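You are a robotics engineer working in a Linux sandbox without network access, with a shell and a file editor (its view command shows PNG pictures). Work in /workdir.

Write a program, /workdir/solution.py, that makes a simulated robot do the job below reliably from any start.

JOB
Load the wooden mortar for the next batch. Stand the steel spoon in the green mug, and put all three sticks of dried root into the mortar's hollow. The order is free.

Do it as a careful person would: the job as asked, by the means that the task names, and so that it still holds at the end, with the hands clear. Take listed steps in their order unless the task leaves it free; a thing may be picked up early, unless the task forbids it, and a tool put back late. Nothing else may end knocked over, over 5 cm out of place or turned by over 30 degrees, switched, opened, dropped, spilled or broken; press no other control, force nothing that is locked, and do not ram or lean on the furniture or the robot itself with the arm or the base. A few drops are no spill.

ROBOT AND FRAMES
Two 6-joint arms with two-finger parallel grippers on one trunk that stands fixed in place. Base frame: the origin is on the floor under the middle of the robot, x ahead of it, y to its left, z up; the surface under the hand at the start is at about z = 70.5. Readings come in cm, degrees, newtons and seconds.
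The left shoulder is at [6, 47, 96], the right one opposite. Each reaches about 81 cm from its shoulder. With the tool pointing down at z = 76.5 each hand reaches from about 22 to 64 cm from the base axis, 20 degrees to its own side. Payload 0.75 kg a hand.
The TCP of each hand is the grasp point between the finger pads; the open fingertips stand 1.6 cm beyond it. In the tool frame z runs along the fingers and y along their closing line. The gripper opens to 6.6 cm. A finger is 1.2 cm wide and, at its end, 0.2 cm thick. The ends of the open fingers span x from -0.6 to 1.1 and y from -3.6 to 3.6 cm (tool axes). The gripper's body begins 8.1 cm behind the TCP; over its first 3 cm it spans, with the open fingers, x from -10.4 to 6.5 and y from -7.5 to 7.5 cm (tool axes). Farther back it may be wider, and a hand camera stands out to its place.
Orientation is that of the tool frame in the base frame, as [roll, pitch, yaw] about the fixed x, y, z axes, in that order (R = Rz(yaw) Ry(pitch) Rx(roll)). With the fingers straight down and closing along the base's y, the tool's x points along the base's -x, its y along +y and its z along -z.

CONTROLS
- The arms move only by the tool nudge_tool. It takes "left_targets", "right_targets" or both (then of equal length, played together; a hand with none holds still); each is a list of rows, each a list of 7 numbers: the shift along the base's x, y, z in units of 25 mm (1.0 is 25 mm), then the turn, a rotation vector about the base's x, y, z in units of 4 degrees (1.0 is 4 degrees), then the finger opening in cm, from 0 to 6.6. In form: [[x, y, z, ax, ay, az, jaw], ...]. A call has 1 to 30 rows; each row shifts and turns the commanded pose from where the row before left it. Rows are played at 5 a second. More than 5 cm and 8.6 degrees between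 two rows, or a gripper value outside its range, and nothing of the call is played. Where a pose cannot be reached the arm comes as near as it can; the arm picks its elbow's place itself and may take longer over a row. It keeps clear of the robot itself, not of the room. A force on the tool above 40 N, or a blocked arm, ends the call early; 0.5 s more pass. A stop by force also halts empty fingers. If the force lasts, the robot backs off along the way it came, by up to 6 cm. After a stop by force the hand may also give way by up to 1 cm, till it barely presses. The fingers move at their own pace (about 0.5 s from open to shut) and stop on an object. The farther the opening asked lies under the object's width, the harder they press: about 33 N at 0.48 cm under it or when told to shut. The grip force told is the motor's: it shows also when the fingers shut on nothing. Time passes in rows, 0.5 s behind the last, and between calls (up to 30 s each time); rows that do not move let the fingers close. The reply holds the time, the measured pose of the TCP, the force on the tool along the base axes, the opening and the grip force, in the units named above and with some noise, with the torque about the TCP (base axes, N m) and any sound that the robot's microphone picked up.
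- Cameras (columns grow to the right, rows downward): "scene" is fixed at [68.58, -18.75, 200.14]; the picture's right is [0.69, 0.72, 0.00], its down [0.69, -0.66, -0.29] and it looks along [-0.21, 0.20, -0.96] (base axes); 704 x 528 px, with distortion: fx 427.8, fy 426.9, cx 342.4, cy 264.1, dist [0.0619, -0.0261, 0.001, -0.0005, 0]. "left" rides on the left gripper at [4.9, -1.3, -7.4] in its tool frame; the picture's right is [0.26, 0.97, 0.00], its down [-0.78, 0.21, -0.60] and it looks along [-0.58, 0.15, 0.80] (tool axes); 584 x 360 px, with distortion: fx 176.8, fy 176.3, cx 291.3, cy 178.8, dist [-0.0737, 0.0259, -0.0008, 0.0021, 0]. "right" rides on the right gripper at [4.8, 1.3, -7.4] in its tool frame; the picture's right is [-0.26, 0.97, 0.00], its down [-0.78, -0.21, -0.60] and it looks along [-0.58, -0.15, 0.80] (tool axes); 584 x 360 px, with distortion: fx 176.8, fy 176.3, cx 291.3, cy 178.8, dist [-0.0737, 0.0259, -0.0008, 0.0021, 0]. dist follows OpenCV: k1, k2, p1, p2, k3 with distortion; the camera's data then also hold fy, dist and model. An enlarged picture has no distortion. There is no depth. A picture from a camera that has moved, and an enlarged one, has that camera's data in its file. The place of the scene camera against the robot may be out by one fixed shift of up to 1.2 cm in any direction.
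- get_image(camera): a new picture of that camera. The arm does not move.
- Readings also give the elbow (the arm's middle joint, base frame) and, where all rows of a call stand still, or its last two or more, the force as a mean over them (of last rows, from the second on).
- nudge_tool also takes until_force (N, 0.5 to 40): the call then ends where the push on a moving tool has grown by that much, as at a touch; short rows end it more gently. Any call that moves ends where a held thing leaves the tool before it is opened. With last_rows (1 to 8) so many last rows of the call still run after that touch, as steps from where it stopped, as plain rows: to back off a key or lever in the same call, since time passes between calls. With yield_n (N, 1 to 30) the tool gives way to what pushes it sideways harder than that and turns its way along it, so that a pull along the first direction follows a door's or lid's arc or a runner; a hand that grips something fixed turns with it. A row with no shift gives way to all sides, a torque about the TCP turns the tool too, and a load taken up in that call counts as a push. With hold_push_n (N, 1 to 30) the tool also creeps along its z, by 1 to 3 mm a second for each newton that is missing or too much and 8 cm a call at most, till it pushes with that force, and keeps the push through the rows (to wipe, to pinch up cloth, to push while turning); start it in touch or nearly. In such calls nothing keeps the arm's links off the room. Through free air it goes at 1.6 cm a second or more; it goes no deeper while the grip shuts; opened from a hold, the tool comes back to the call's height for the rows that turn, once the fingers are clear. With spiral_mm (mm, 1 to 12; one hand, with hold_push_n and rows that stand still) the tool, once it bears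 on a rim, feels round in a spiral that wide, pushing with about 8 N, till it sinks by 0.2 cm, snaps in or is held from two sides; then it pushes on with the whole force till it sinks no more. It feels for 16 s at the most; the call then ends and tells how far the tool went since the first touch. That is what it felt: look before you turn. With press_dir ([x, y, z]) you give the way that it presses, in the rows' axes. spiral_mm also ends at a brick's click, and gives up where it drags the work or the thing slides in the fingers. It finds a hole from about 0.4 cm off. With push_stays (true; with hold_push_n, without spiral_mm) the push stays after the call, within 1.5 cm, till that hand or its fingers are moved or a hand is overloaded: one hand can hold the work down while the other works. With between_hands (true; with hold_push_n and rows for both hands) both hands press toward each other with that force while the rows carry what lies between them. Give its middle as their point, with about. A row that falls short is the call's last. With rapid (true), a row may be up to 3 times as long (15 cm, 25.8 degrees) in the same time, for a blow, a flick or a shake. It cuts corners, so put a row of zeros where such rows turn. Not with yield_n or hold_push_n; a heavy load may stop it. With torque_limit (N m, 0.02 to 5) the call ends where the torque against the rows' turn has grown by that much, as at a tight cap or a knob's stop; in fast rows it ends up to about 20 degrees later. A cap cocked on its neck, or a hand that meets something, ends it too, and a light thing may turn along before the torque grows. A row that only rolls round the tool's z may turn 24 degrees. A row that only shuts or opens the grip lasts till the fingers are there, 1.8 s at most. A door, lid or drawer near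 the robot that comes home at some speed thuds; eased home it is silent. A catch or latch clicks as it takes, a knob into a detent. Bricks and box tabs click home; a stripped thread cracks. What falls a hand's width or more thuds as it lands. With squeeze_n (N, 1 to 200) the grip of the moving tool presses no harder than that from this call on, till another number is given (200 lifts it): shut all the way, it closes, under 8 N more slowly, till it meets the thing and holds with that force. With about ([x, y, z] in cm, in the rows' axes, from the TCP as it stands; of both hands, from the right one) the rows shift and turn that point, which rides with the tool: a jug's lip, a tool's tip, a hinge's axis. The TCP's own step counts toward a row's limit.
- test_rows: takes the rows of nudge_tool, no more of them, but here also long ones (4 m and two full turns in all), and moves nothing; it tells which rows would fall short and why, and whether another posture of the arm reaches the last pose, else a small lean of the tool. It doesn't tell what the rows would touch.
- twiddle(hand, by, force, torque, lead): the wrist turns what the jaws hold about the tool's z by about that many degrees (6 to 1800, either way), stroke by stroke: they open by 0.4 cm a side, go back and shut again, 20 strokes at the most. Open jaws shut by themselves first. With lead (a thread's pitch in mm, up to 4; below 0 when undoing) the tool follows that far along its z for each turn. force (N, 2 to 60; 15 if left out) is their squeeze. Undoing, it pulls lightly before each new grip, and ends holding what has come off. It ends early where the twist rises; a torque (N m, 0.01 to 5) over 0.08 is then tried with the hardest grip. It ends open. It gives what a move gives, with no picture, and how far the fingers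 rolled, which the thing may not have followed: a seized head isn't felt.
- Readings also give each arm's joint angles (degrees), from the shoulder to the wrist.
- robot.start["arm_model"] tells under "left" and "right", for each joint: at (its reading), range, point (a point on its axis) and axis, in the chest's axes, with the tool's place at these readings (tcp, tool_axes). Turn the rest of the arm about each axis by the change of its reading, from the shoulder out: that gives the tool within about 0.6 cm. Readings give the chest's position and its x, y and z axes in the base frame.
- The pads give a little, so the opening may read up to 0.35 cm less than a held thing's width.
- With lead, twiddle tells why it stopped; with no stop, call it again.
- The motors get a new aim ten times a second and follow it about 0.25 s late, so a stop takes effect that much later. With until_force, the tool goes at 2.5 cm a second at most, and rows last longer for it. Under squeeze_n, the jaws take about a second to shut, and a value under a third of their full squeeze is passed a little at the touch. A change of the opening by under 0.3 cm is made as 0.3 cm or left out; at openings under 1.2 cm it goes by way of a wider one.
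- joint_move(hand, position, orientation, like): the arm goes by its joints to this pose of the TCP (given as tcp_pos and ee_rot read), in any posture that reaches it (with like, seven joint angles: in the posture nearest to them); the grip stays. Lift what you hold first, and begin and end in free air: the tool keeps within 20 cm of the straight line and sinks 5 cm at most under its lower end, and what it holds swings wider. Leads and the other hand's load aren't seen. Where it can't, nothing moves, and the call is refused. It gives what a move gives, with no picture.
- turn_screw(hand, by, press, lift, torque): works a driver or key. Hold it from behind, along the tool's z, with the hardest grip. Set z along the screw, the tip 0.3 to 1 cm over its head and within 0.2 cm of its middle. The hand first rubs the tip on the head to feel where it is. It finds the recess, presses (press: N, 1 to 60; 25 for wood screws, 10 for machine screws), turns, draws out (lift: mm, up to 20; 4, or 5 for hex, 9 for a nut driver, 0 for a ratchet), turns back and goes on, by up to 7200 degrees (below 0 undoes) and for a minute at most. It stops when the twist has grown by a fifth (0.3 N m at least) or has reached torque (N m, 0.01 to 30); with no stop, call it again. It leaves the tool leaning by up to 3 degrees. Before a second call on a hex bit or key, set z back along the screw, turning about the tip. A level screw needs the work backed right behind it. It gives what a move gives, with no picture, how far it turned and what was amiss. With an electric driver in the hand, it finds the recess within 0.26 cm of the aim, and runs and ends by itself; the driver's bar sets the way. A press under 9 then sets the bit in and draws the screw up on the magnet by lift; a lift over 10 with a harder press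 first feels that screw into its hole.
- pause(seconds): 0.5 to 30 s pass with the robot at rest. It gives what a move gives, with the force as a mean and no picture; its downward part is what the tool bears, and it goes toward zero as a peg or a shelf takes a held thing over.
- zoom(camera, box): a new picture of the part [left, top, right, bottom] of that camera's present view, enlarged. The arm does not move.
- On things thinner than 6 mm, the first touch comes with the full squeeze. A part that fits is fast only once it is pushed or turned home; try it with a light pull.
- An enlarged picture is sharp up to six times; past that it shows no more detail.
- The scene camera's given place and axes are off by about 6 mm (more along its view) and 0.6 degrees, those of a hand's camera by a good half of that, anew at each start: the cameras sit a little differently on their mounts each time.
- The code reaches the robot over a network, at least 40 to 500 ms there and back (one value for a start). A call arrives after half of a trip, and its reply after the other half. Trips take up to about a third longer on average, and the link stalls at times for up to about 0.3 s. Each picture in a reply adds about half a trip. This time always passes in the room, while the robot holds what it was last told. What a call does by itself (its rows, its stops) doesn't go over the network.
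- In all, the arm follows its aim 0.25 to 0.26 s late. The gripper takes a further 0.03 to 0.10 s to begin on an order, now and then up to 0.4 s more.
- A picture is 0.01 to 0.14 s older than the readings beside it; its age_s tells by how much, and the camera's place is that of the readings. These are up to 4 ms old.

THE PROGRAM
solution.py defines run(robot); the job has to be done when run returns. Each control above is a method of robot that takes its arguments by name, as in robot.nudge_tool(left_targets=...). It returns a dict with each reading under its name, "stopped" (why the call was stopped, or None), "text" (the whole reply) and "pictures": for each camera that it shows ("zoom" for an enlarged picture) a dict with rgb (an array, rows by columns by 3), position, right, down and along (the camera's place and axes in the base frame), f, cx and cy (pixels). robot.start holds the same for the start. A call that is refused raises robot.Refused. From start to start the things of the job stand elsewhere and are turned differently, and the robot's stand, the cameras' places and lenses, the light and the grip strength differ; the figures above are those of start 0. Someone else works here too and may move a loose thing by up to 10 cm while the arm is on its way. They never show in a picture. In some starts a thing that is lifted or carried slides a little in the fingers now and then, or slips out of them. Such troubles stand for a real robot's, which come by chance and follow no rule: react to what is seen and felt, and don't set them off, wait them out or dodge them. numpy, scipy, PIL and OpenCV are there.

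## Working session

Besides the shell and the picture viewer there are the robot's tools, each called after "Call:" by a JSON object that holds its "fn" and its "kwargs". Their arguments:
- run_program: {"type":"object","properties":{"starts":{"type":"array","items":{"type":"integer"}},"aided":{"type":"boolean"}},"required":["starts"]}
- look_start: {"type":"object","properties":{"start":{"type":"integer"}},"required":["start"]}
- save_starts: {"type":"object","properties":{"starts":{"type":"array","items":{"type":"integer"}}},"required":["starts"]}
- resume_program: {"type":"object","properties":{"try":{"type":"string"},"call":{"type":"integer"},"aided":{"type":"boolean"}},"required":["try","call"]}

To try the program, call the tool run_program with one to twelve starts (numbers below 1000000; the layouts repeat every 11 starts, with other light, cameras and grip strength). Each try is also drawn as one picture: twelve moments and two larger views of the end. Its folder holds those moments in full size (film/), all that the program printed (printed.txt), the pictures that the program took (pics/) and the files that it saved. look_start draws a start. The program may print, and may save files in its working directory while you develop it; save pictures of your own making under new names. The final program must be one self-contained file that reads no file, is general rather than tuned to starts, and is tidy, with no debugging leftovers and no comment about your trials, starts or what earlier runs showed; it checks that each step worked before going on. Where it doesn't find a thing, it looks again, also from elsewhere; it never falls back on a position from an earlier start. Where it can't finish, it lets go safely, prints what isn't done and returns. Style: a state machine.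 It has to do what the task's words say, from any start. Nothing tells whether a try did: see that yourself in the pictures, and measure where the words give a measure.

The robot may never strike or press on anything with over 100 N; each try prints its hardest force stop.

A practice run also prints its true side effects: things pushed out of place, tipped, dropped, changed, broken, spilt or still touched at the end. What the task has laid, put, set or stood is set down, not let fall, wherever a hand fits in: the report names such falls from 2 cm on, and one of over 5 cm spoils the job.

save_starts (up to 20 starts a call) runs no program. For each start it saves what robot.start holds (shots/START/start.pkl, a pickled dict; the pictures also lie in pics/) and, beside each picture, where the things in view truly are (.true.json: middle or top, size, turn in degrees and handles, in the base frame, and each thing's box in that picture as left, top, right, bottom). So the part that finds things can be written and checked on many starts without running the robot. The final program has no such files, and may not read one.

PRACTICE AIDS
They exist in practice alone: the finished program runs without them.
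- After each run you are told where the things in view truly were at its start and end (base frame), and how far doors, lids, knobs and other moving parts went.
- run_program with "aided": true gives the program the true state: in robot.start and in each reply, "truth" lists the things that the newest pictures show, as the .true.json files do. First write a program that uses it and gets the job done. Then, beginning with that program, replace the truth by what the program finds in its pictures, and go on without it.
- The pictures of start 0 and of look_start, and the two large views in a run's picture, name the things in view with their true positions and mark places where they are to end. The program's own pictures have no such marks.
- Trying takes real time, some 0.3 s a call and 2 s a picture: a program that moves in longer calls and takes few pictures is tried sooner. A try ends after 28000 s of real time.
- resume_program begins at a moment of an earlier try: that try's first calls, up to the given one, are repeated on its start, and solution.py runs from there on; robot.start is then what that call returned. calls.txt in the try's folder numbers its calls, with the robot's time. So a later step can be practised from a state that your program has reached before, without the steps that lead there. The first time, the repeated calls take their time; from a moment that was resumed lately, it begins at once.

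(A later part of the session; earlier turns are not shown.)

```bash
cd /workdir; ls; wc -l dev/parts/*; cat build.sh; cat dev/logger.py
```

```text
__pycache__
build.sh
dev
pics
runs
shots
solution.py
start0
v
   93 dev/parts/a_geometry.py
  158 dev/parts/b_arm.py
  187 dev/parts/c_view.py
  349 dev/parts/d_find.py
  279 dev/parts/e_world.py
   91 dev/parts/f_plan.py
  129 dev/parts/g_move.py
  246 dev/parts/h_job.py
 1532 total
#!/bin/bash
cd /workdir; cat dev/parts/*.py dev/logger.py > solution.py; python3 -m py_compile solution.py && wc -l solution.py


import pickle as _pickle, time as _time, traceback as _tb
class _Log:
    def __init__(s, link):
        s.link=link; s.start=link.start; s.Refused=link.Refused; s.calls=[('start',{},link.start)]
    def __getattr__(s,name):
        f=getattr(s.link,name)
        def call(**kw):
            r=f(**kw); s.calls.append((name,kw,r)); return r
        return call
_run=run
_NOTES=open('notes.txt','w')
_LOG=None
def dbg(*a):
    n=len(_LOG.calls)-1 if _LOG else 0
    with np.printoptions(precision=2,suppress=True,linewidth=200): print(f'[{n}]',*a,file=_NOTES,flush=True)
def run(link):
    global _LOG
    _LOG=L=_Log(link); t=_time.process_time()
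    try: _run(L)
    finally:
        dbg('cpu',_time.process_time()-t)
        _pickle.dump(L.calls,open('log.pkl','wb'))
```

```bash
cd /workdir; cat dev/parts/a_* dev/parts/b_* dev/parts/c_*
```

```text
"""Stand the spoon in the mug and lay the three sticks of root into the mortar's hollow.

Lengths are in cm, angles in degrees, poses are 4 x 4 matrices in the robot's base frame.
"""
import copy
import functools
import heapq
import itertools
import math
from dataclasses import dataclass

import cv2
import numpy as np
from scipy import ndimage
from scipy.optimize import linear_sum_assignment
from scipy.spatial.transform import Rotation

TABLE = 70.5
OPEN = 6.6
UP = np.array([0.0, 0.0, 1.0])
DOWN = np.diag([-1.0, 1.0, -1.0])


class Trouble(Exception):
    """A step did not work; the state machine decides how to go on."""


# ---------------------------------------------------------------------------------- geometry

def rot(axis, angle):
    """Rotation about the x (0), y (1) or z (2) axis."""
    c, s = math.cos(math.radians(angle)), math.sin(math.radians(angle))
    i, j = (axis + 1) % 3, (axis + 2) % 3
    turn = np.eye(3)
    turn[i, i], turn[i, j], turn[j, i], turn[j, j] = c, -s, s, c
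    return turn


def turn_of(vector):
    return Rotation.from_rotvec(vector, degrees=True).as_matrix()


def vector_of(turn):
    return Rotation.from_matrix(turn).as_rotvec(degrees=True)


def pose(position=(0, 0, 0), turn=np.eye(3)):
    result = np.eye(4)
    result[:3, :3], result[:3, 3] = turn, position
    return result


def apply(frame, points):
    return np.asarray(points) @ frame[:3, :3].T + frame[:3, 3]


def spread_out(frames, points):
    """The points as placed by each of many poses."""
    return points @ frames[:, :3, :3].transpose(0, 2, 1) + frames[:, None, :3, 3]


def inverse(frame):
    return pose(-frame[:3, :3].T @ frame[:3, 3], frame[:3, :3].T)


def shifted(frame, by):
    return pose(frame[:3, 3] + by, frame[:3, :3])


def difference(start, end):
    """Shift and rotation vector, in the base axes, that lead from one pose to another."""
    return end[:3, 3] - start[:3, 3], vector_of(end[:3, :3] @ start[:3, :3].T)


def moved(frame, shift, turn):
    return pose(frame[:3, 3] + shift, turn_of(turn) @ frame[:3, :3])


def norm(vector):
    return np.sqrt(np.einsum("...i,...i", vector, vector))


def unit(vector):
    return vector / np.maximum(norm(vector), 1e-9)[..., None]


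def heading(vector):
    return math.degrees(math.atan2(vector[1], vector[0]))


def hand_turn(yaw, pitch=0.0, roll=0.0):
    """Fingers down and facing yaw, then swung forward by pitch and to the left by roll."""
    return rot(2, yaw) @ rot(0, roll) @ rot(1, -pitch) @ DOWN


# -------------------------------------------------------------------------------------- arms

LAST_LINK_TO_TOOL = np.array([[0.0, 0.0, 1.0], [0.0, 1.0, 0.0], [-1.0, 0.0, 0.0]])
ELBOW_KINK = 11.22
LEAST_WRIST_BEND = 14.0
FRICTION = np.array([0.12, 0.9, 0.35, 0.1, 0.15, 0.1])  # how far each joint trails its command


class Arm:
    """Kinematics and state of one arm. Its true joint angles are the readings plus offset."""

    def __init__(self, name, start):
        model = start["arm_model"][name]
        points = np.array(model["point"])
        self.name = name
        self.sign = 1.0 if name == "right" else -1.0
        self.shoulder = points[1] + np.round(start["chest position"], 1)
        self.upper, self.fore = norm(points[3] - points[1]), norm(points[5] - points[3])
        self.hand = norm(np.array(model["tcp"]) - points[5])
        self.low, self.high = np.delete(np.array(model["range"]), 2, axis=0).T + [[7.0], [-7.0]]
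        self.low[4] = LEAST_WRIST_BEND
        self.offset = np.zeros(6)
        self.mount = np.eye(4)
        self.white = np.ones(3, np.float32)
        self.slack = np.zeros(6)
        self.jaw = OPEN
        self.load = self.view = None
        self.update(start)
        self.aim = self.reading

    def update(self, reply):
        name = self.name
        self.reading = pose(reply[name + "_tcp_pos"],
                            Rotation.from_euler("xyz", reply[name + "_ee_rot"], degrees=True).as_matrix())
        self.angles = np.delete(np.array(reply[name + "_joint angles"], float), 2)
        self.width = reply[name + "_grip_width"]
        self.force = np.array(reply[name + "_ft_force"])

    def chain(self, q):
        """Elbow, wrist and tool pose at the joint angles q."""
        waist = rot(2, self.sign * q[0])
        elbow = self.shoulder + (waist @ rot(1, q[1] + ELBOW_KINK - 90))[:, 0] * self.upper
        forearm = waist @ rot(1, q[1] + q[2] - 90)
        wrist = elbow + forearm[:, 0] * self.fore
        tool = forearm @ rot(0, self.sign * q[3]) @ rot(1, q[4]) @ rot(0, self.sign * q[5]) @ LAST_LINK_TO_TOOL
        return elbow, wrist, pose(wrist + tool[:, 2] * self.hand, tool)

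    def forward(self, q):
        return self.chain(q)[2]

    def solve(self, tool, spare=0.6):
        """Joint angles for a tool pose with elbow up and wrist bent down, or None."""
        wrist = tool[:3, 3] - tool[:3, 2] * self.hand - self.shoulder
        reach, a, b = math.sqrt(wrist @ wrist), self.upper, self.fore
        if not 18.0 < reach < a + b - spare:
            return None
        waist = heading(wrist)
        rise = math.degrees(math.asin(wrist[2] / reach) + math.acos((a * a + reach**2 - b * b) / (2 * a * reach)))
        shoulder = 90 - ELBOW_KINK - rise
        elbow = 180 + ELBOW_KINK - math.degrees(math.acos((a * a + b * b - reach**2) / (2 * a * b)))
        rest = (rot(2, waist) @ rot(1, shoulder + elbow - 90)).T @ tool[:3, :3] @ LAST_LINK_TO_TOOL.T
        bend = math.degrees(math.acos(min(1.0, max(-1.0, rest[0, 0]))))
        q = np.array([self.sign * waist, shoulder, elbow, self.sign * heading((-rest[2, 0], rest[1, 0])),
                      bend, self.sign * heading((rest[0, 2], rest[0, 1]))])
        return q if (q > self.low).all() and (q < self.high).all() and abs(q[3]) < 100 else None

    def correction(self, angles, offset):
        """What carries a pose as read at these joint readings to where it truly is."""
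        return self.forward(angles + offset) @ inverse(self.forward(angles))

    @property
    def q(self):
        return self.angles + self.offset

    @property
    def tool(self):
        return self.correction(self.angles, self.offset) @ self.reading

    def aims(self, path):
        """Commanded poses that draw the arm along a path of true joint angles against its friction."""
        lead = difference(self.correction(self.angles, self.slack) @ self.reading, self.aim)
        result = []
        for before, q in zip([self.q, *path], path):
            self.slack = np.clip(self.slack + 6.0 * (q - before), -FRICTION, FRICTION)
            result.append(moved(self.forward(q - self.offset + self.slack), *lead))
        return result

    def line(self, q, goal, step):
        """Joint angles along a straight move of the tool from the posture q, or None."""
        start = self.forward(q)
        shift, turn = difference(start, goal)
        count = max(1, math.ceil(max(norm(shift) / step, norm(turn) / (2.5 * step))))
        path = []
        for k in range(1, count + 1):
            path.append(self.solve(moved(start, shift * k / count, turn * k / count), spare=0.1))
            if path[-1] is None or np.abs(path[-1] - q).max() > 60:
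                return None
            q = path[-1]
        return path

    def sweep(self, q, goal, step):
        """Joint angles along a move that is straight in the joints."""
        far = norm(self.forward(goal)[:3, 3] - self.forward(q)[:3, 3])
        count = max(1, math.ceil(max(far / step, np.abs(goal - q).max() / (2.0 * step))))
        return [q + (goal - q) * k / count for k in range(1, count + 1)]


class Robot:
    """The controls, with the arms' commanded and measured poses kept up to date."""

    def __init__(self, link):
        self.link = link
        self.left, self.right = Arm("left", link.start), Arm("right", link.start)
        self.arms = (self.left, self.right)

    def other(self, arm):
        return self.left if arm is self.right else self.right

    def note(self, reply):
        for arm in self.arms:
            arm.update(reply)
        return reply

    def play(self, aims, **options):
        """Lead each arm through its list of (commanded pose, opening); return why it stopped, if it did."""
        rows = {}
        for arm, steps in aims.items():
            rows[arm] = []
            for aim, jaw in steps:
                shift, turn = difference(arm.aim, aim)
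                parts = max(1, math.ceil(max(norm(shift) / 4.5, norm(turn) / 8.0)))
                rows[arm] += [[*map(float, shift / parts / 2.5), *map(float, turn / parts / 4.0), float(jaw)]] * parts
                arm.aim, arm.jaw = aim, jaw
        count = max(map(len, rows.values()))
        for arm in rows:
            rows[arm] += [[0.0] * 6 + [float(arm.jaw)]] * (count - len(rows[arm]))
        for first in range(0, count, 30):
            targets = {arm.name + "_targets": rows[arm][first:first + 30] for arm in rows}
            reply = self.note(self.link.nudge_tool(**targets, **options))
            if reply["stopped"]:
                for arm in rows:
                    arm.aim, arm.slack = arm.reading, np.zeros(6)
                return str(reply["stopped"])
        return None

    def follow(self, paths, jaw=None, **options):
        """Follow paths of true joint angles."""
        return self.play({arm: [(aim, arm.jaw if jaw is None else jaw) for aim in arm.aims(path)]
                          for arm, path in paths.items()}, **options)

    def pause(self, seconds):
        self.note(self.link.pause(seconds=seconds))

    def picture(self, arm):
        arm.view = View(self.link.get_image(camera=arm.name)["pictures"][arm.name], arm)
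        return arm.view


# ----------------------------------------------------------------------------------- cameras

# Cross sections of a finger in the tool's axes: z, lowest and highest x, inner and outer y beyond half the opening.
FINGER_SECTIONS = np.array([(1.6, -0.3, 1.0, 0.0, 0.25), (-3.6, -2.0, 2.0, 0.5, 2.1), (-5.2, -2.75, 2.75, 0.6, 2.55),
                            (-7.8, -2.0, 2.0, 0.6, 2.7)])
FINGER = np.array([[(x, y, z) for x in (low, high) for y in (inner, outer)] for z, low, high, inner, outer in FINGER_SECTIONS])
FINGERTIP_EDGE = np.array([(1.47, 1.58, -1.5), (0.92, 0.0, 1.6), (-0.11, 0.0, 1.6), (-1.2, 0.3, -1.5)])
FINGERTIP = np.array([0.4, 0.0, 1.0])


class View:
    """One picture of a hand camera, with the camera's pose corrected by the arm's calibration."""

    def __init__(self, picture, arm):
        self.rgb = np.ascontiguousarray(picture["rgb"], dtype=np.uint8)
        self.size = self.rgb.shape[1::-1]
        self.focal = np.array([picture["f"], picture.get("fy", picture["f"])], float)
        self.centre = np.array([picture["cx"], picture["cy"]], float)
        self.distortion = np.array(picture.get("dist", np.zeros(5)), float)
        u, _, vt = np.linalg.svd(np.array([picture["right"], picture["down"], picture["along"]], float).T)
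        self.reading = pose(picture["position"], u @ vt)
        self.arm, self.angles = arm, arm.angles
        self.tool, self.width, self.load = inverse(self.reading) @ arm.reading, arm.width, arm.load
        self.edge_maps = {}
        self.place()

    def placed(self, offset, mount):
        return self.arm.correction(self.angles, offset) @ self.reading @ mount

    def place(self):
        self.frame = self.placed(self.arm.offset, self.arm.mount)
        self.free = self.beside_hand(self.width, self.load)
        self.eye = self.frame[:3, 3]

    def pixels(self, local):
        """Pixel positions of points given in the camera's axes."""
        depth = np.maximum(local[..., 2], 1e-3)
        x, y = np.clip(local[..., 0] / depth, -6, 6), np.clip(local[..., 1] / depth, -6, 6)
        k1, k2, p1, p2, k3 = self.distortion
        r2 = np.minimum(x * x + y * y, 5.0)
        gain = 1 + r2 * (k1 + r2 * (k2 + r2 * k3))
        return np.stack([x * gain + 2 * p1 * x * y + p2 * (r2 + 2 * x * x),
                         y * gain + 2 * p2 * x * y + p1 * (r2 + 2 * y * y)], -1) * self.focal + self.centre

    def project(self, points):
        local = (points - self.eye) @ self.frame[:3, :3]
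        return np.where(local[..., 2:] > 1.0, self.pixels(local), -1000.0)

    def directions(self, pixels):
        """Lines of sight of pixels in the camera's axes, with a depth of 1."""
        matrix = np.array([[self.focal[0], 0, self.centre[0]], [0, self.focal[1], self.centre[1]], [0, 0, 1]])
        flat = cv2.undistortPointsIter(np.asarray(pixels, float).reshape(-1, 1, 2), matrix, self.distortion,
                                       None, None, (3, 40, 1e-6)).reshape(-1, 2)
        return np.column_stack([flat, np.ones(len(flat))])

    def edges(self, blur):
        if blur not in self.edge_maps:
            found = edges(self.rgb, self.free)
            self.edge_maps[blur] = cv2.GaussianBlur(np.dstack([found.real, found.imag]).astype(np.float32), (0, 0), blur)
        return self.edge_maps[blur]

    def unmasked(self):
        """A copy in which the fingers, and what is in front of them, count as well."""
        view = copy.copy(self)
        view.free, view.edge_maps = np.ones_like(self.free), {}
        return view

    def beside_hand(self, width, load):
        """Mask of the pixels that the fingers and their load leave free."""
        parts = [(FINGER[k:k + 2].reshape(-1, 3) + [0, width / 2, 0]) * [1, side, 1]
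                 for side in (-1, 1) for k in range(len(FINGER) - 1)]
        if load:
            parts.append(apply(inverse(load[1]), np.vstack([load[0].points * [1.1, 1.2, side] for side in (-1, 1)])))
        mask = np.ones(self.size[::-1], np.uint8)
        for corners in parts:
            grown = (corners[:, None] + 0.25 * np.vstack([np.eye(3), -np.eye(3)])).reshape(-1, 3)
            cv2.fillConvexPoly(mask, cv2.convexHull(self.pixels_of_hand(grown).astype(np.int32)), 0)
        return mask

    def pixels_of_hand(self, points):
        """Pixel positions of points given in the tool's axes."""
        return self.pixels(apply(inverse(self.arm.mount) @ self.tool, points))

    def colours(self):
        """The picture with its colour cast taken out. Glare that is yellow all the same gets back its lost warmth."""
        rgb = self.rgb * self.arm.white
        yellow = (self.rgb[..., :2].min(-1) > 240) & (rgb[..., 2] < 0.97 * rgb[..., 1])
        rgb[yellow] = rgb[yellow][:, 1:2] * np.array([1.2, 1.05, 0.8], np.float32)
        return rgb


def keypoints(view):
    grey = cv2.createCLAHE(2.0, (6, 4)).apply(cv2.cvtColor(view.rgb, cv2.COLOR_RGB2GRAY))
    mask = cv2.erode(view.free, np.ones((9, 9), np.uint8))
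    points, looks = cv2.SIFT_create(1200, contrastThreshold=0.012, enable_precise_upscale=True).detectAndCompute(grey, mask)
    if len(points) < 20:
        return None
    return view.directions([point.pt for point in points]), np.sqrt(looks / looks.sum(1, keepdims=True))


def matches(first, second):
    """Lines of sight in two pictures that show the same points."""
    similar = first[1] @ second[1].T
    best = np.argpartition(-similar, 1, axis=1)[:, :2]
    distance = np.sqrt(np.maximum(2 - 2 * np.take_along_axis(similar, best, 1), 0))
    good = distance[:, 0] < 0.75 * distance[:, 1]
    a, b = first[0][good], second[0][best[good, 0]]
    if len(a) < 15:
        return None
    _, inliers = cv2.findEssentialMat(a[:, :2].copy(), b[:, :2].copy(), np.eye(3), cv2.RANSAC, 0.999, 0.006)
    if inliers is None or inliers.sum() < 12:
        return None
    keep = np.flatnonzero(inliers)
    keep = keep[np.linspace(0, len(keep) - 1, min(len(keep), 120)).astype(int)]
    return unit(a[keep]), unit(b[keep])


def fingertips(views):
    """Where the camera that took the pictures sees the middle between its fingertips, in its own axes."""
    view = views[0].unmasked()
    view.rgb = 100 + np.max([each.rgb for each in views], axis=0) / 8
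    view.frame, view.eye = np.eye(4), np.zeros(3)
    outline = Outline([(FINGERTIP_EDGE + [0, view.width / 2, 0]) * [1, side, 1] for side in (-1, 1)], 0.25)
    fits = [fit_outline(outline, view.tool @ pose((x, y, 0)), [view], (0.2, 0.2, 0.3, 0, 0, 0))
            for x in (-0.5, 0.0, 0.5) for y in (-0.5, 0.0, 0.5)]
    return apply(max(fits, key=lambda fit: fit[0])[1], FINGERTIP)


def calibrate(arms, views):
    """Find the joints' offsets and the cameras' mounts under which the pictures agree.

    Lines of sight of the same point have to meet, those of the table have to meet at its height,
    and the fingertips have to be where they are seen.
    Returns the share of the matches that agree in the end.
    """
    found = [keypoints(view) for view in views]
    pairs = [(i, j, matches(found[i], found[j])) for i, j in itertools.combinations(range(len(views)), 2)
             if found[i] and found[j]]
    pairs = [pair for pair in pairs if pair[2]]
    if len(pairs) < len(views):
        return 0.0
    first, second = (np.concatenate([[pair[k]] * len(pair[2][0]) for pair in pairs]) for k in (0, 1))
    sight = [np.vstack([pair[2][k] for pair in pairs]) for k in (0, 1)]
    own = {arm: [view for view in views if view.arm is arm] for arm in arms}
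    tips = {arm: (fingertips(own[arm]), apply(own[arm][0].tool, FINGERTIP)) for arm in arms}
    spread = np.tile([1.5, 0.4, 0.4, 3.0, 2.0, 2.0, 0.35, 0.35, 0.35, 0.3, 0.3, 0.3], len(arms))

    def unpack(x):
        return {arm: (part[:6], pose(part[6:9], turn_of(part[9:])))
                for arm, part in zip(arms, (x * spread).reshape(-1, 12))}

    def meet(x):
        """Angle by which each two lines of sight miss, where they meet, and how sharp its height is."""
        guess = unpack(x)
        frames = np.array([view.placed(*guess[view.arm]) for view in views])
        a, b = (np.einsum("nij,nj->ni", frames[k, :3, :3], rays) for k, rays in zip((first, second), sight))
        base = frames[second, :3, 3] - frames[first, :3, 3]
        across_a, across_b = np.cross(base, a), np.cross(base, b)
        miss = (across_a * b).sum(1) / np.sqrt((across_a**2 + across_b**2).sum(1) + 1e-6)
        normal = np.cross(a, b)
        sine = np.maximum(norm(normal), 1e-4)
        far = (across_b * normal).sum(1) / sine**2
        return miss, frames[first, :3, 3] + a * far[:, None], np.abs(far * a[:, 2]) / sine + 1.0

    def residuals(x, weight, on_table):
        miss, point, blur = meet(x)
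        astray = [(apply(mount, tips[arm][0]) - tips[arm][1]) * [30, 30, 12] for arm, (_, mount) in unpack(x).items()]
        return np.concatenate([miss * weight, (point[:, 2] - TABLE) / blur * on_table, *astray, x])

    x = np.zeros(len(spread))
    for tolerance, band in ((0.03, 0), (0.012, 0), (0.006, 0), (0.003, 0), (0.003, 2.0), (0.002, 1.0),
                            (0.002, 0.5), (0.002, 0.3), (0.002, 0.3), (0.002, 0.3)):
        miss, point, blur = meet(x)
        weight = 120.0 / (1 + (miss / tolerance)**2)
        height = point[:, 2] - TABLE
        near = (blur < 200) & (np.abs(height) < 3) & (point[:, 0] > 25) & (point[:, 0] < 90) & (np.abs(point[:, 1]) < 60)
        on_table = weight * near / (1 + (height / band)**2) if band else 0.0
        now = residuals(x, weight, on_table)
        slopes = np.column_stack([(residuals(x + 1e-3 * step, weight, on_table) - now) / 1e-3 for step in np.eye(len(x))])
        x = x - np.linalg.solve(slopes.T @ slopes, slopes.T @ now)
    for arm, (offset, mount) in unpack(x).items():
        arm.offset, arm.mount = offset, mount
    for view in views:
        view.place()
    return float(np.mean(np.abs(meet(x)[0]) < 0.004))
```

```bash
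cd /workdir; cat dev/parts/d_*
```

```text
# ------------------------------------------------------------------------------------ shapes

MORTAR_HALF = np.array([18.0, 11.6])
MORTAR_TOP = 83.0
HOLLOW = 9.6
MUG_RADIUS, MUG_TOP, MUG_FLOOR, MUG_HANDLE = 3.9, 80.0, 71.2, 7.7
STICK_HALF = np.array([4.9, 1.5, 1.15])
LARGEST_PATCH = 85.0  # a tan patch of more square cm is no stick, nor two of them
TUBS = ((10.6, 90.2), (16.5, 80.5))  # radius and height of the rims of the pail and the basin
# The spoon from the end of its handle to the tip of its bowl: station, half width, height.
SPOON = np.array([[-9.45, 0.0, -0.48], [-9.3, 0.35, -0.5], [-8.5, 0.65, -0.58], [-7.0, 0.63, -0.57],
                  [-5.0, 0.57, -0.38], [-3.0, 0.46, -0.12], [-1.0, 0.36, 0.17], [1.0, 0.27, 0.47],
                  [2.3, 0.3, 0.58], [3.3, 0.47, 0.28], [3.7, 1.04, 0.2], [4.5, 1.65, 0.08], [5.5, 1.97, -0.03],
                  [6.5, 2.0, -0.06], [7.5, 1.77, -0.02], [8.5, 1.32, 0.02], [9.1, 0.85, 0.05], [9.45, 0.0, 0.06]])
SPOON_RISE, SPOON_SUPPORT, HANDLE_SUPPORT = 0.9, 0.5, 0.42


class Outline:
    """Evenly spaced points along lines; crosswise adds weight to the parts that run along y."""

    def __init__(self, lines, spacing, crosswise=0.0):
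        points, along = [], []
        for line in lines:
            run = np.concatenate([[0.0], np.cumsum(norm(np.diff(line, axis=0)))])
            at = np.linspace(0, run[-1], round(run[-1] / spacing) + 1)
            ends = np.column_stack([np.interp(at, run, values) for values in line.T])
            points.append((ends[1:] + ends[:-1]) / 2)
            along.append(unit(np.diff(ends, axis=0)))
        self.points, self.along = np.vstack(points), np.vstack(along)
        self.weight = 1 + crosswise * np.abs(self.along[:, 1])
        self.weight /= self.weight.sum()


def circle(radius, count=72):
    angles = np.linspace(0, 2 * np.pi, count)
    return np.column_stack([radius * np.cos(angles), radius * np.sin(angles), np.zeros(count)])


def rectangle(half):
    return np.array([[1, 1, 0], [-1, 1, 0], [-1, -1, 0], [1, -1, 0], [1, 1, 0]]) * [half[0], half[1], 0.0]


HOLLOW_OUTLINE = Outline([circle(HOLLOW)], 0.8)
BLOCK_OUTLINE = Outline([rectangle(MORTAR_HALF - [0.3, 0.5])], 1.0)
MUG_OUTLINE = Outline([circle(MUG_RADIUS - 0.1)], 0.5)
SPOON_OUTLINE = Outline([np.vstack([SPOON, SPOON[-2::-1] * [1, -1, 1]])], 0.4, 2.0)
HANDLE_OUTLINE = Outline([np.vstack([SPOON[7::-1], SPOON[1:8] * [1, -1, 1]])], 0.4, 2.0)


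# ------------------------------------------------------------------------------------ finding

def edges(rgb, valid, blur=0.8):
    """Edges as complex numbers: twice the angle of the edge's normal, and a strength that levels off at 1."""
    smooth = cv2.GaussianBlur(np.sqrt(rgb.astype(np.float32)), (0, 0), blur)
    slope = cv2.Sobel(smooth, -1, 1, 0, scale=0.125) + 1j * cv2.Sobel(smooth, -1, 0, 1, scale=0.125)
    doubled = (slope * slope).mean(axis=2)
    return doubled / (np.abs(doubled) + 0.04) * cv2.erode(valid.astype(np.uint8), np.ones((5, 5), np.uint8))


def tan(rgb, valid=None):
    """1 for the colour of the roots, 0 for wood, steel, cloth and table."""
    red, green, blue = np.moveaxis(rgb, -1, 0)
    warmth = np.minimum(red, 1.25 * green) - np.maximum(blue, 2.5 * green - 1.6 * red)
    return np.clip(10 * warmth / (red + 40) - 0.9, 0, 1)


def green(rgb, valid=None):
    return np.clip(8 * (rgb[..., 1] - np.maximum(rgb[..., 0], rgb[..., 2])) / (rgb[..., 1] + 25) - 0.4, 0, 1)


def red(rgb, valid=None):
    return np.clip(8 * (rgb[..., 0] - 2 * np.maximum(rgb[..., 1], rgb[..., 2])) / (rgb[..., 0] + 40), 0, 1)


def bright(rgb, valid):
    """1 for what is as bright as a root against the dark hollow, 0 for the hollow and the powder in it."""
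    light = rgb[..., 0] + rgb[..., 1] - 0.6 * rgb[..., 2]
    dark, brightest = np.percentile(light[valid] if valid.any() else light, [25, 96])
    return np.clip(5 * light / max(brightest, 5.2 * dark, 1.0) - 2.5, 0, 1)


def sample(image, pixels, how=cv2.INTER_LINEAR):
    flat = pixels.reshape(-1, pixels.shape[-2], 2).astype(np.float32)
    return cv2.remap(image, flat, None, how).reshape(pixels.shape[:-1] + image.shape[2:])


def behind_mortar(mortar, eye, points):
    """Which of the points the mortar's wood hides from the eye."""
    local = inverse(mortar)
    start, ray = apply(local, eye), (points - eye) @ local[:3, :3].T + 1e-6
    low, high = np.append(-MORTAR_HALF, TABLE - MORTAR_TOP), np.append(MORTAR_HALF, -0.3)
    first, second = (low - start) / ray, (high - start) / ray
    enter, leave = np.minimum(first, second).max(-1), np.maximum(first, second).min(-1)
    in_hollow = (norm(start + enter[..., None] * ray) < HOLLOW - 0.5) & (norm(start + ray) < HOLLOW)
    return (enter < leave) & (enter < 1) & (leave > 0) & ~in_hollow


def around(frame, radius):
    return frame[:2, 3] - radius, frame[:2, 3] + radius


class Plane:
    """A level grid onto which pictures are drawn; columns run along x, rows along y."""

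    def __init__(self, area, height, step):
        self.step = step
        x, y = np.meshgrid(*(np.arange(low, high, step) for low, high in zip(*area)))
        self.points = np.stack([x, y, np.full_like(x, height)], -1)

    def fused(self, views, feature, mortar=None):
        """Mean of a feature over the pictures, and how much of a view of each cell they give."""
        total, seen = 0.0, 0.0
        for view in views:
            pixels = view.project(self.points)
            ray = view.eye - self.points
            steep = ray[..., 2] / norm(ray)
            valid = sample(view.free, pixels, cv2.INTER_NEAREST) > 0
            if mortar is not None:
                valid &= ~behind_mortar(mortar, view.eye, self.points)
            weight = valid * np.clip(2.5 * steep - 0.75, 0.0, 1.0)
            total = total + feature(sample(view.colours(), pixels), valid) * weight
            seen = seen + weight
        return total / np.maximum(seen, 0.3), seen

    def under_stick(self, frame, margin):
        return (np.abs(apply(inverse(frame), self.points)[..., :2]) < STICK_HALF[:2] + margin).all(-1)

    def peaks(self, scores, yaws, count, apart):
        """Best poses in a stack of score maps, one map for each yaw."""
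        best, which, found = scores.max(axis=0), scores.argmax(axis=0), []
        for _ in range(count):
            cell = np.unravel_index(best.argmax(), best.shape)
            found.append((float(best[cell]), pose(self.points[cell], rot(2, yaws[which[cell]]))))
            best[norm(self.points - self.points[cell]) < apart] = -1e3
        return found

    def outline_scores(self, field, outline, yaws):
        """How well the edges follow an outline, for each place and yaw."""
        half = math.ceil(norm(outline.points).max() / self.step) + 1
        parts = [cv2.GaussianBlur(part.astype(np.float32), (0, 0), 1.0) for part in (field.real, field.imag)]
        scores = []
        for yaw in yaws:
            points, along = outline.points @ rot(2, yaw).T, outline.along @ rot(2, yaw).T
            cells = np.round(points[:, :2] / self.step).astype(int) + half
            kernel = np.zeros((2 * half + 1,) * 2, np.complex64)
            np.add.at(kernel, (cells[:, 1], cells[:, 0]), -(along[:, 0] + 1j * along[:, 1])**2 * outline.weight)
            scores.append(sum(cv2.filter2D(part, -1, np.ascontiguousarray(weights), borderType=cv2.BORDER_CONSTANT)
                              for part, weights in zip(parts, (kernel.real, kernel.imag))))
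        return np.array(scores)

    def bar_scores(self, field, seen, yaws, in_view=0.8):
        """How much fuller a stick's footprint is than the band around it, for each place and yaw."""
        half = math.ceil(7.0 / self.step)
        cells = np.stack(np.meshgrid(*[np.arange(-half, half + 1) * self.step] * 2), -1)
        seen = np.clip(seen / 0.3, 0, 1).astype(np.float32)

        def mean(mask, least):
            total, share = (cv2.filter2D(part, -1, (mask / mask.sum()).astype(np.float32), borderType=cv2.BORDER_CONSTANT)
                            for part in (field.astype(np.float32), seen))
            return total / np.maximum(share, least)

        scores = []
        for yaw in yaws:
            gap = (np.abs(cells @ rot(2, yaw)[:2, :2]) - STICK_HALF[:2]).max(-1)
            band = np.clip(gap / 0.4, 0, 1) * np.clip((1.4 - gap) / 0.4, 0, 1)
            scores.append(mean(np.clip(0.5 - gap / 0.4, 0, 1), in_view) - mean(band, 0.6))
        return np.array(scores)


def edge_support(outline, frames, views, blur):
    """For each pose, the mean strength of the edges that lie along the outline in the pictures."""
    points = spread_out(frames, outline.points)
    along = outline.along @ frames[0, :3, :3].T
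    total, seen = 0.0, 0.0
    for view in views:
        first = view.project(points[0])
        visible = sample(view.free, first, cv2.INTER_NEAREST) * outline.weight
        if visible.sum() > 0.2:
            dx, dy = unit(view.project(points[0] + 0.05 * along) - first).T
            wanted = np.column_stack([dy * dy - dx * dx, -2 * dx * dy]) * visible[:, None]
            total = total + (sample(view.edges(blur), view.project(points)) * wanted).sum(axis=(1, 2))
            seen += visible.sum()
    return total / max(seen, 0.45) + np.zeros(len(frames))


def refine(score, frame, spread, rounds=10, count=90):
    """The pose near frame with the best score; spread gives the shifts and turns to try, in its own axes."""
    random = np.random.default_rng(0)
    free = np.flatnonzero(spread)
    scale = np.array(spread, float)[free]
    mean, cover = np.zeros(len(free)), np.eye(len(free))
    for done in np.linspace(0, 1, rounds):
        tries = np.vstack([mean, random.multivariate_normal(mean, cover, count)])
        steps = np.zeros((len(tries), 6))
        steps[:, free] = tries * scale
        frames = np.tile(np.eye(4), (len(tries), 1, 1))
        frames[:, :3, :3], frames[:, :3, 3] = turn_of(steps[:, 3:]), steps[:, :3]
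        frames = frame @ frames
        scores = score(frames, 2.0 if done < 0.35 else 0.7)
        elite = tries[np.argsort(-scores + 0.002 * (tries**2).sum(1))[:count // 6]]
        mean, cover = elite.mean(axis=0), 0.3 * cover + 0.8 * np.atleast_2d(np.cov(elite.T))
    return float(scores[0]), frames[0]


def fit_outline(outline, frame, views, spread):
    return refine(lambda frames, blur: edge_support(outline, frames, views, blur), frame, spread)


def find_ring(views, outline, area, height, step):
    """Support and pose of the likeliest level rings of that size, the best first."""
    plane = Plane(area, height, step)
    scores = plane.outline_scores(plane.fused(views, edges)[0], outline, [0.0])
    return sorted((fit_outline(outline, frame, views, (step, step, 0.3 * (len(views) > 2), 0, 0, 0))
                   for _, frame in plane.peaks(scores, [0.0], 3, 2.0)), key=lambda fit: -fit[0])


def find_mortar(views, area, known=None):
    """The middle of the mortar's top, with x along the block; a known mortar that has not moved keeps its yaw."""
    support, hollow = find_ring(views, HOLLOW_OUTLINE, area, MORTAR_TOP - 0.4, 0.25)[0]
    dbg('hollow', support, hollow[:3, 3])
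    if support < 0.45:
        return None
    centre = np.append(hollow[:2, 3], MORTAR_TOP)
    if known is not None and norm(centre - known[:3, 3]) < 1.5:
        return pose(centre, known[:3, :3])
    plane, yaws = Plane(around(hollow, 24), MORTAR_TOP - 0.4, 0.25), np.arange(0, 180, 3.0)
    scores = plane.outline_scores(plane.fused(views, edges)[0], BLOCK_OUTLINE, yaws)
    block = plane.peaks(scores - (norm(plane.points - centre) > 1.5), yaws, 1, 1.0)[0][1]
    return pose(centre, fit_outline(BLOCK_OUTLINE, block, views, (0.3, 0.3, 0, 0, 0, 2))[1][:3, :3])


def balance_colours(arm, views, mortar):
    """Set the camera's gains so that the mortar's bare wood looks grey."""
    points = apply(mortar, [(x, y, 0) for x in (-16, -14, -12, 12, 14, 16) for y in range(-8, 9, 2)])
    colours = []
    for view in views:
        pixels = view.project(points[None])
        if view.arm is arm:
            colours += list(sample(view.rgb, pixels)[sample(view.free, pixels, cv2.INTER_NEAREST) > 0])
    if len(colours) > 20:
        colours = np.array(colours, np.float32) + 1
        arm.white = 160 / np.median(colours[:, 1]) * np.median(colours[:, 1:2] / colours, axis=0)


def find_mug(views, area):
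    """The middle of the mug's rim, with x toward the handle."""
    for support, rim in find_ring(views, MUG_OUTLINE, area, MUG_TOP, 0.2):
        plane = Plane(around(rim, 9), MUG_TOP - 2.5, 0.25)
        glaze = ndimage.gaussian_filter(plane.fused(views, green)[0], 2)
        away = (plane.points - rim[:3, 3])[..., :2]
        dbg('mug', support, rim[:3, 3], glaze.sum() * plane.step**2)
        if support > 0.5 and glaze.sum() * plane.step**2 > 2.0:
            handle = np.argmax(glaze * (np.abs(norm(away) - MUG_HANDLE + 1.2) < 0.5))
            return pose(np.append(rim[:2, 3], MUG_TOP), rot(2, heading(away.reshape(-1, 2)[handle])))
    return None


def mug_is_at(view, mug):
    """Whether a picture from close by, which may show only part of the rim, has the mug at that place."""
    support, rim = fit_outline(MUG_OUTLINE, mug, [view], (0.5, 0.5, 0.3, 0, 0, 0))
    dbg('rim', support, (rim - mug)[:3, 3])
    return support > 0.5 and norm((rim - mug)[:2, 3]) < 2.0


def find_tubs(views):
    """Rim and radius of the pail and the basin that stand behind the work."""
    tubs = []
    for radius, height in TUBS:
        support, rim = find_ring(views, Outline([circle(radius)], 1.0), ((30, -85), (105, 85)), height, 0.5)[0]
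        if support > 0.45:
            tubs.append((rim[:3, 3], radius))
    return tubs


def find_spoon(views, area, floor, mortar=None):
    """Support and pose of the likeliest spoon that lies on a level surface, bowl up or down."""
    plane, yaws = Plane(area, floor + SPOON_RISE, 0.2), np.arange(0, 360, 3.0)
    scores = plane.outline_scores(plane.fused(views, edges, mortar)[0], SPOON_OUTLINE, yaws)
    spread = (0.4, 0.3, 0.3 * (len(views) > 1), 8, 1.5, 2)
    fits = [fit_outline(SPOON_OUTLINE, frame @ pose(turn=rot(0, roll)), views, spread)
            for _, frame in plane.peaks(scores, yaws, 2, 2.0) for roll in (0, 180)]
    dbg('spoon', floor, np.array([fit[0] for fit in fits]))
    return max(fits, key=lambda fit: fit[0])


def find_sticks(views, area, floor, mortar):
    """Poses of the sticks that lie on the table, or on the mortar's top, the clearest first."""
    plane, yaws = Plane(area, floor + 1.5, 0.2), np.arange(0, 180, 4.0)
    field, seen = plane.fused(views, tan, mortar if floor == TABLE else None)
    if floor != TABLE:
        local = apply(inverse(mortar), plane.points)[..., :2]
        field *= (np.abs(local) < MORTAR_HALF + 3).all(-1) & (norm(local) > HOLLOW - 1)
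    # The brush is tan as well, but it is larger and has a red tip.
    patches = ndimage.label(field > 0.4)[0]
    painted = ndimage.binary_dilation(ndimage.binary_erosion(plane.fused(views, red)[0] > 0.5), iterations=6)
    large = np.flatnonzero(np.bincount(patches.ravel()) * plane.step**2 > LARGEST_PATCH)
    field[np.isin(patches, [*patches[painted], *large]) & (patches > 0)] = 0
    found = []
    while len(found) < 3:
        score, frame = plane.peaks(plane.bar_scores(field, seen, yaws), yaws, 1, 1.0)[0]
        dbg('stick', floor, score, frame[:2, 3], heading(frame[:, 0]))
        if score < 0.5:
            break
        found.append(shifted(frame, UP * (STICK_HALF[2] - 1.5)))
        field[plane.under_stick(frame, 0.6)] = 0
    return found


def find_leaning_spoon(views, outline, frames):
    """Support and pose of the likeliest spoon near one of many widely different poses."""
    rough = np.array([edge_support(outline, frame[None], views, 2.0)[0] for frame in frames])
    fits = [fit_outline(outline, frames[index], views, (0.4, 0.4, 0.4, 12, 3, 3)) for index in np.argsort(-rough)[:4]]
    dbg('leaning', np.array([fit[0] for fit in fits]))
    return max(fits, key=lambda fit: fit[0])


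def spoons_in_mug(mug, yaws, leans, spins):
    """Poses of the spoon with its bowl's tip on the mug's floor and its handle leaning toward the rim."""
    floor = np.append(mug[:2, 3], MUG_FLOOR)
    return np.array([pose(floor, rot(2, yaw)) @ pose((4.2 * math.tan(math.radians(lean)), 0, 0), rot(1, 90 - lean) @ rot(0, spin))
                     @ pose((-SPOON[-1, 0], 0, 0)) for yaw in yaws for lean in leans for spin in spins])


def spoon_stands(views, mug):
    """Whether the spoon's handle sticks out of the mug."""
    frames = spoons_in_mug(mug, range(0, 360, 6), (24, 30, 36), (0, 180))
    return find_leaning_spoon(views, HANDLE_OUTLINE, frames)[0] > HANDLE_SUPPORT


def find_laid_stick(views, mortar, known):
    """Pose of a stick in the hollow, other than the known ones, or None. There the sticks are the brightest things."""
    best, yaws = (0.0, None), np.arange(0, 180, 4.0)
    for height in (76.8, 78.2, 79.6):
        plane = Plane(around(mortar, HOLLOW + 2), height, 0.2)
        field, seen = plane.fused(views, bright, mortar)
        for frame in known:
            hidden = plane.under_stick(frame, 0.4)
            field[hidden] = seen[hidden] = 0
        best = max(best, plane.peaks(plane.bar_scores(field, seen, yaws, 0.6), yaws, 1, 1.0)[0], key=lambda fit: fit[0])
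    dbg('laid', best[0], best[1] is not None and (best[1][:3, 3], heading(best[1][:, 0])))
    return best[1] if best[0] > 0.45 else None


def stick_is_laid(views, mortar, frame):
    plane = Plane(around(mortar, HOLLOW + 2), frame[2, 3] + STICK_HALF[2], 0.2)
    dbg('still laid', plane.fused(views, bright, mortar)[0][plane.under_stick(frame, 0.0)].mean())
    return plane.fused(views, bright, mortar)[0][plane.under_stick(frame, 0.0)].mean() > 0.25
```

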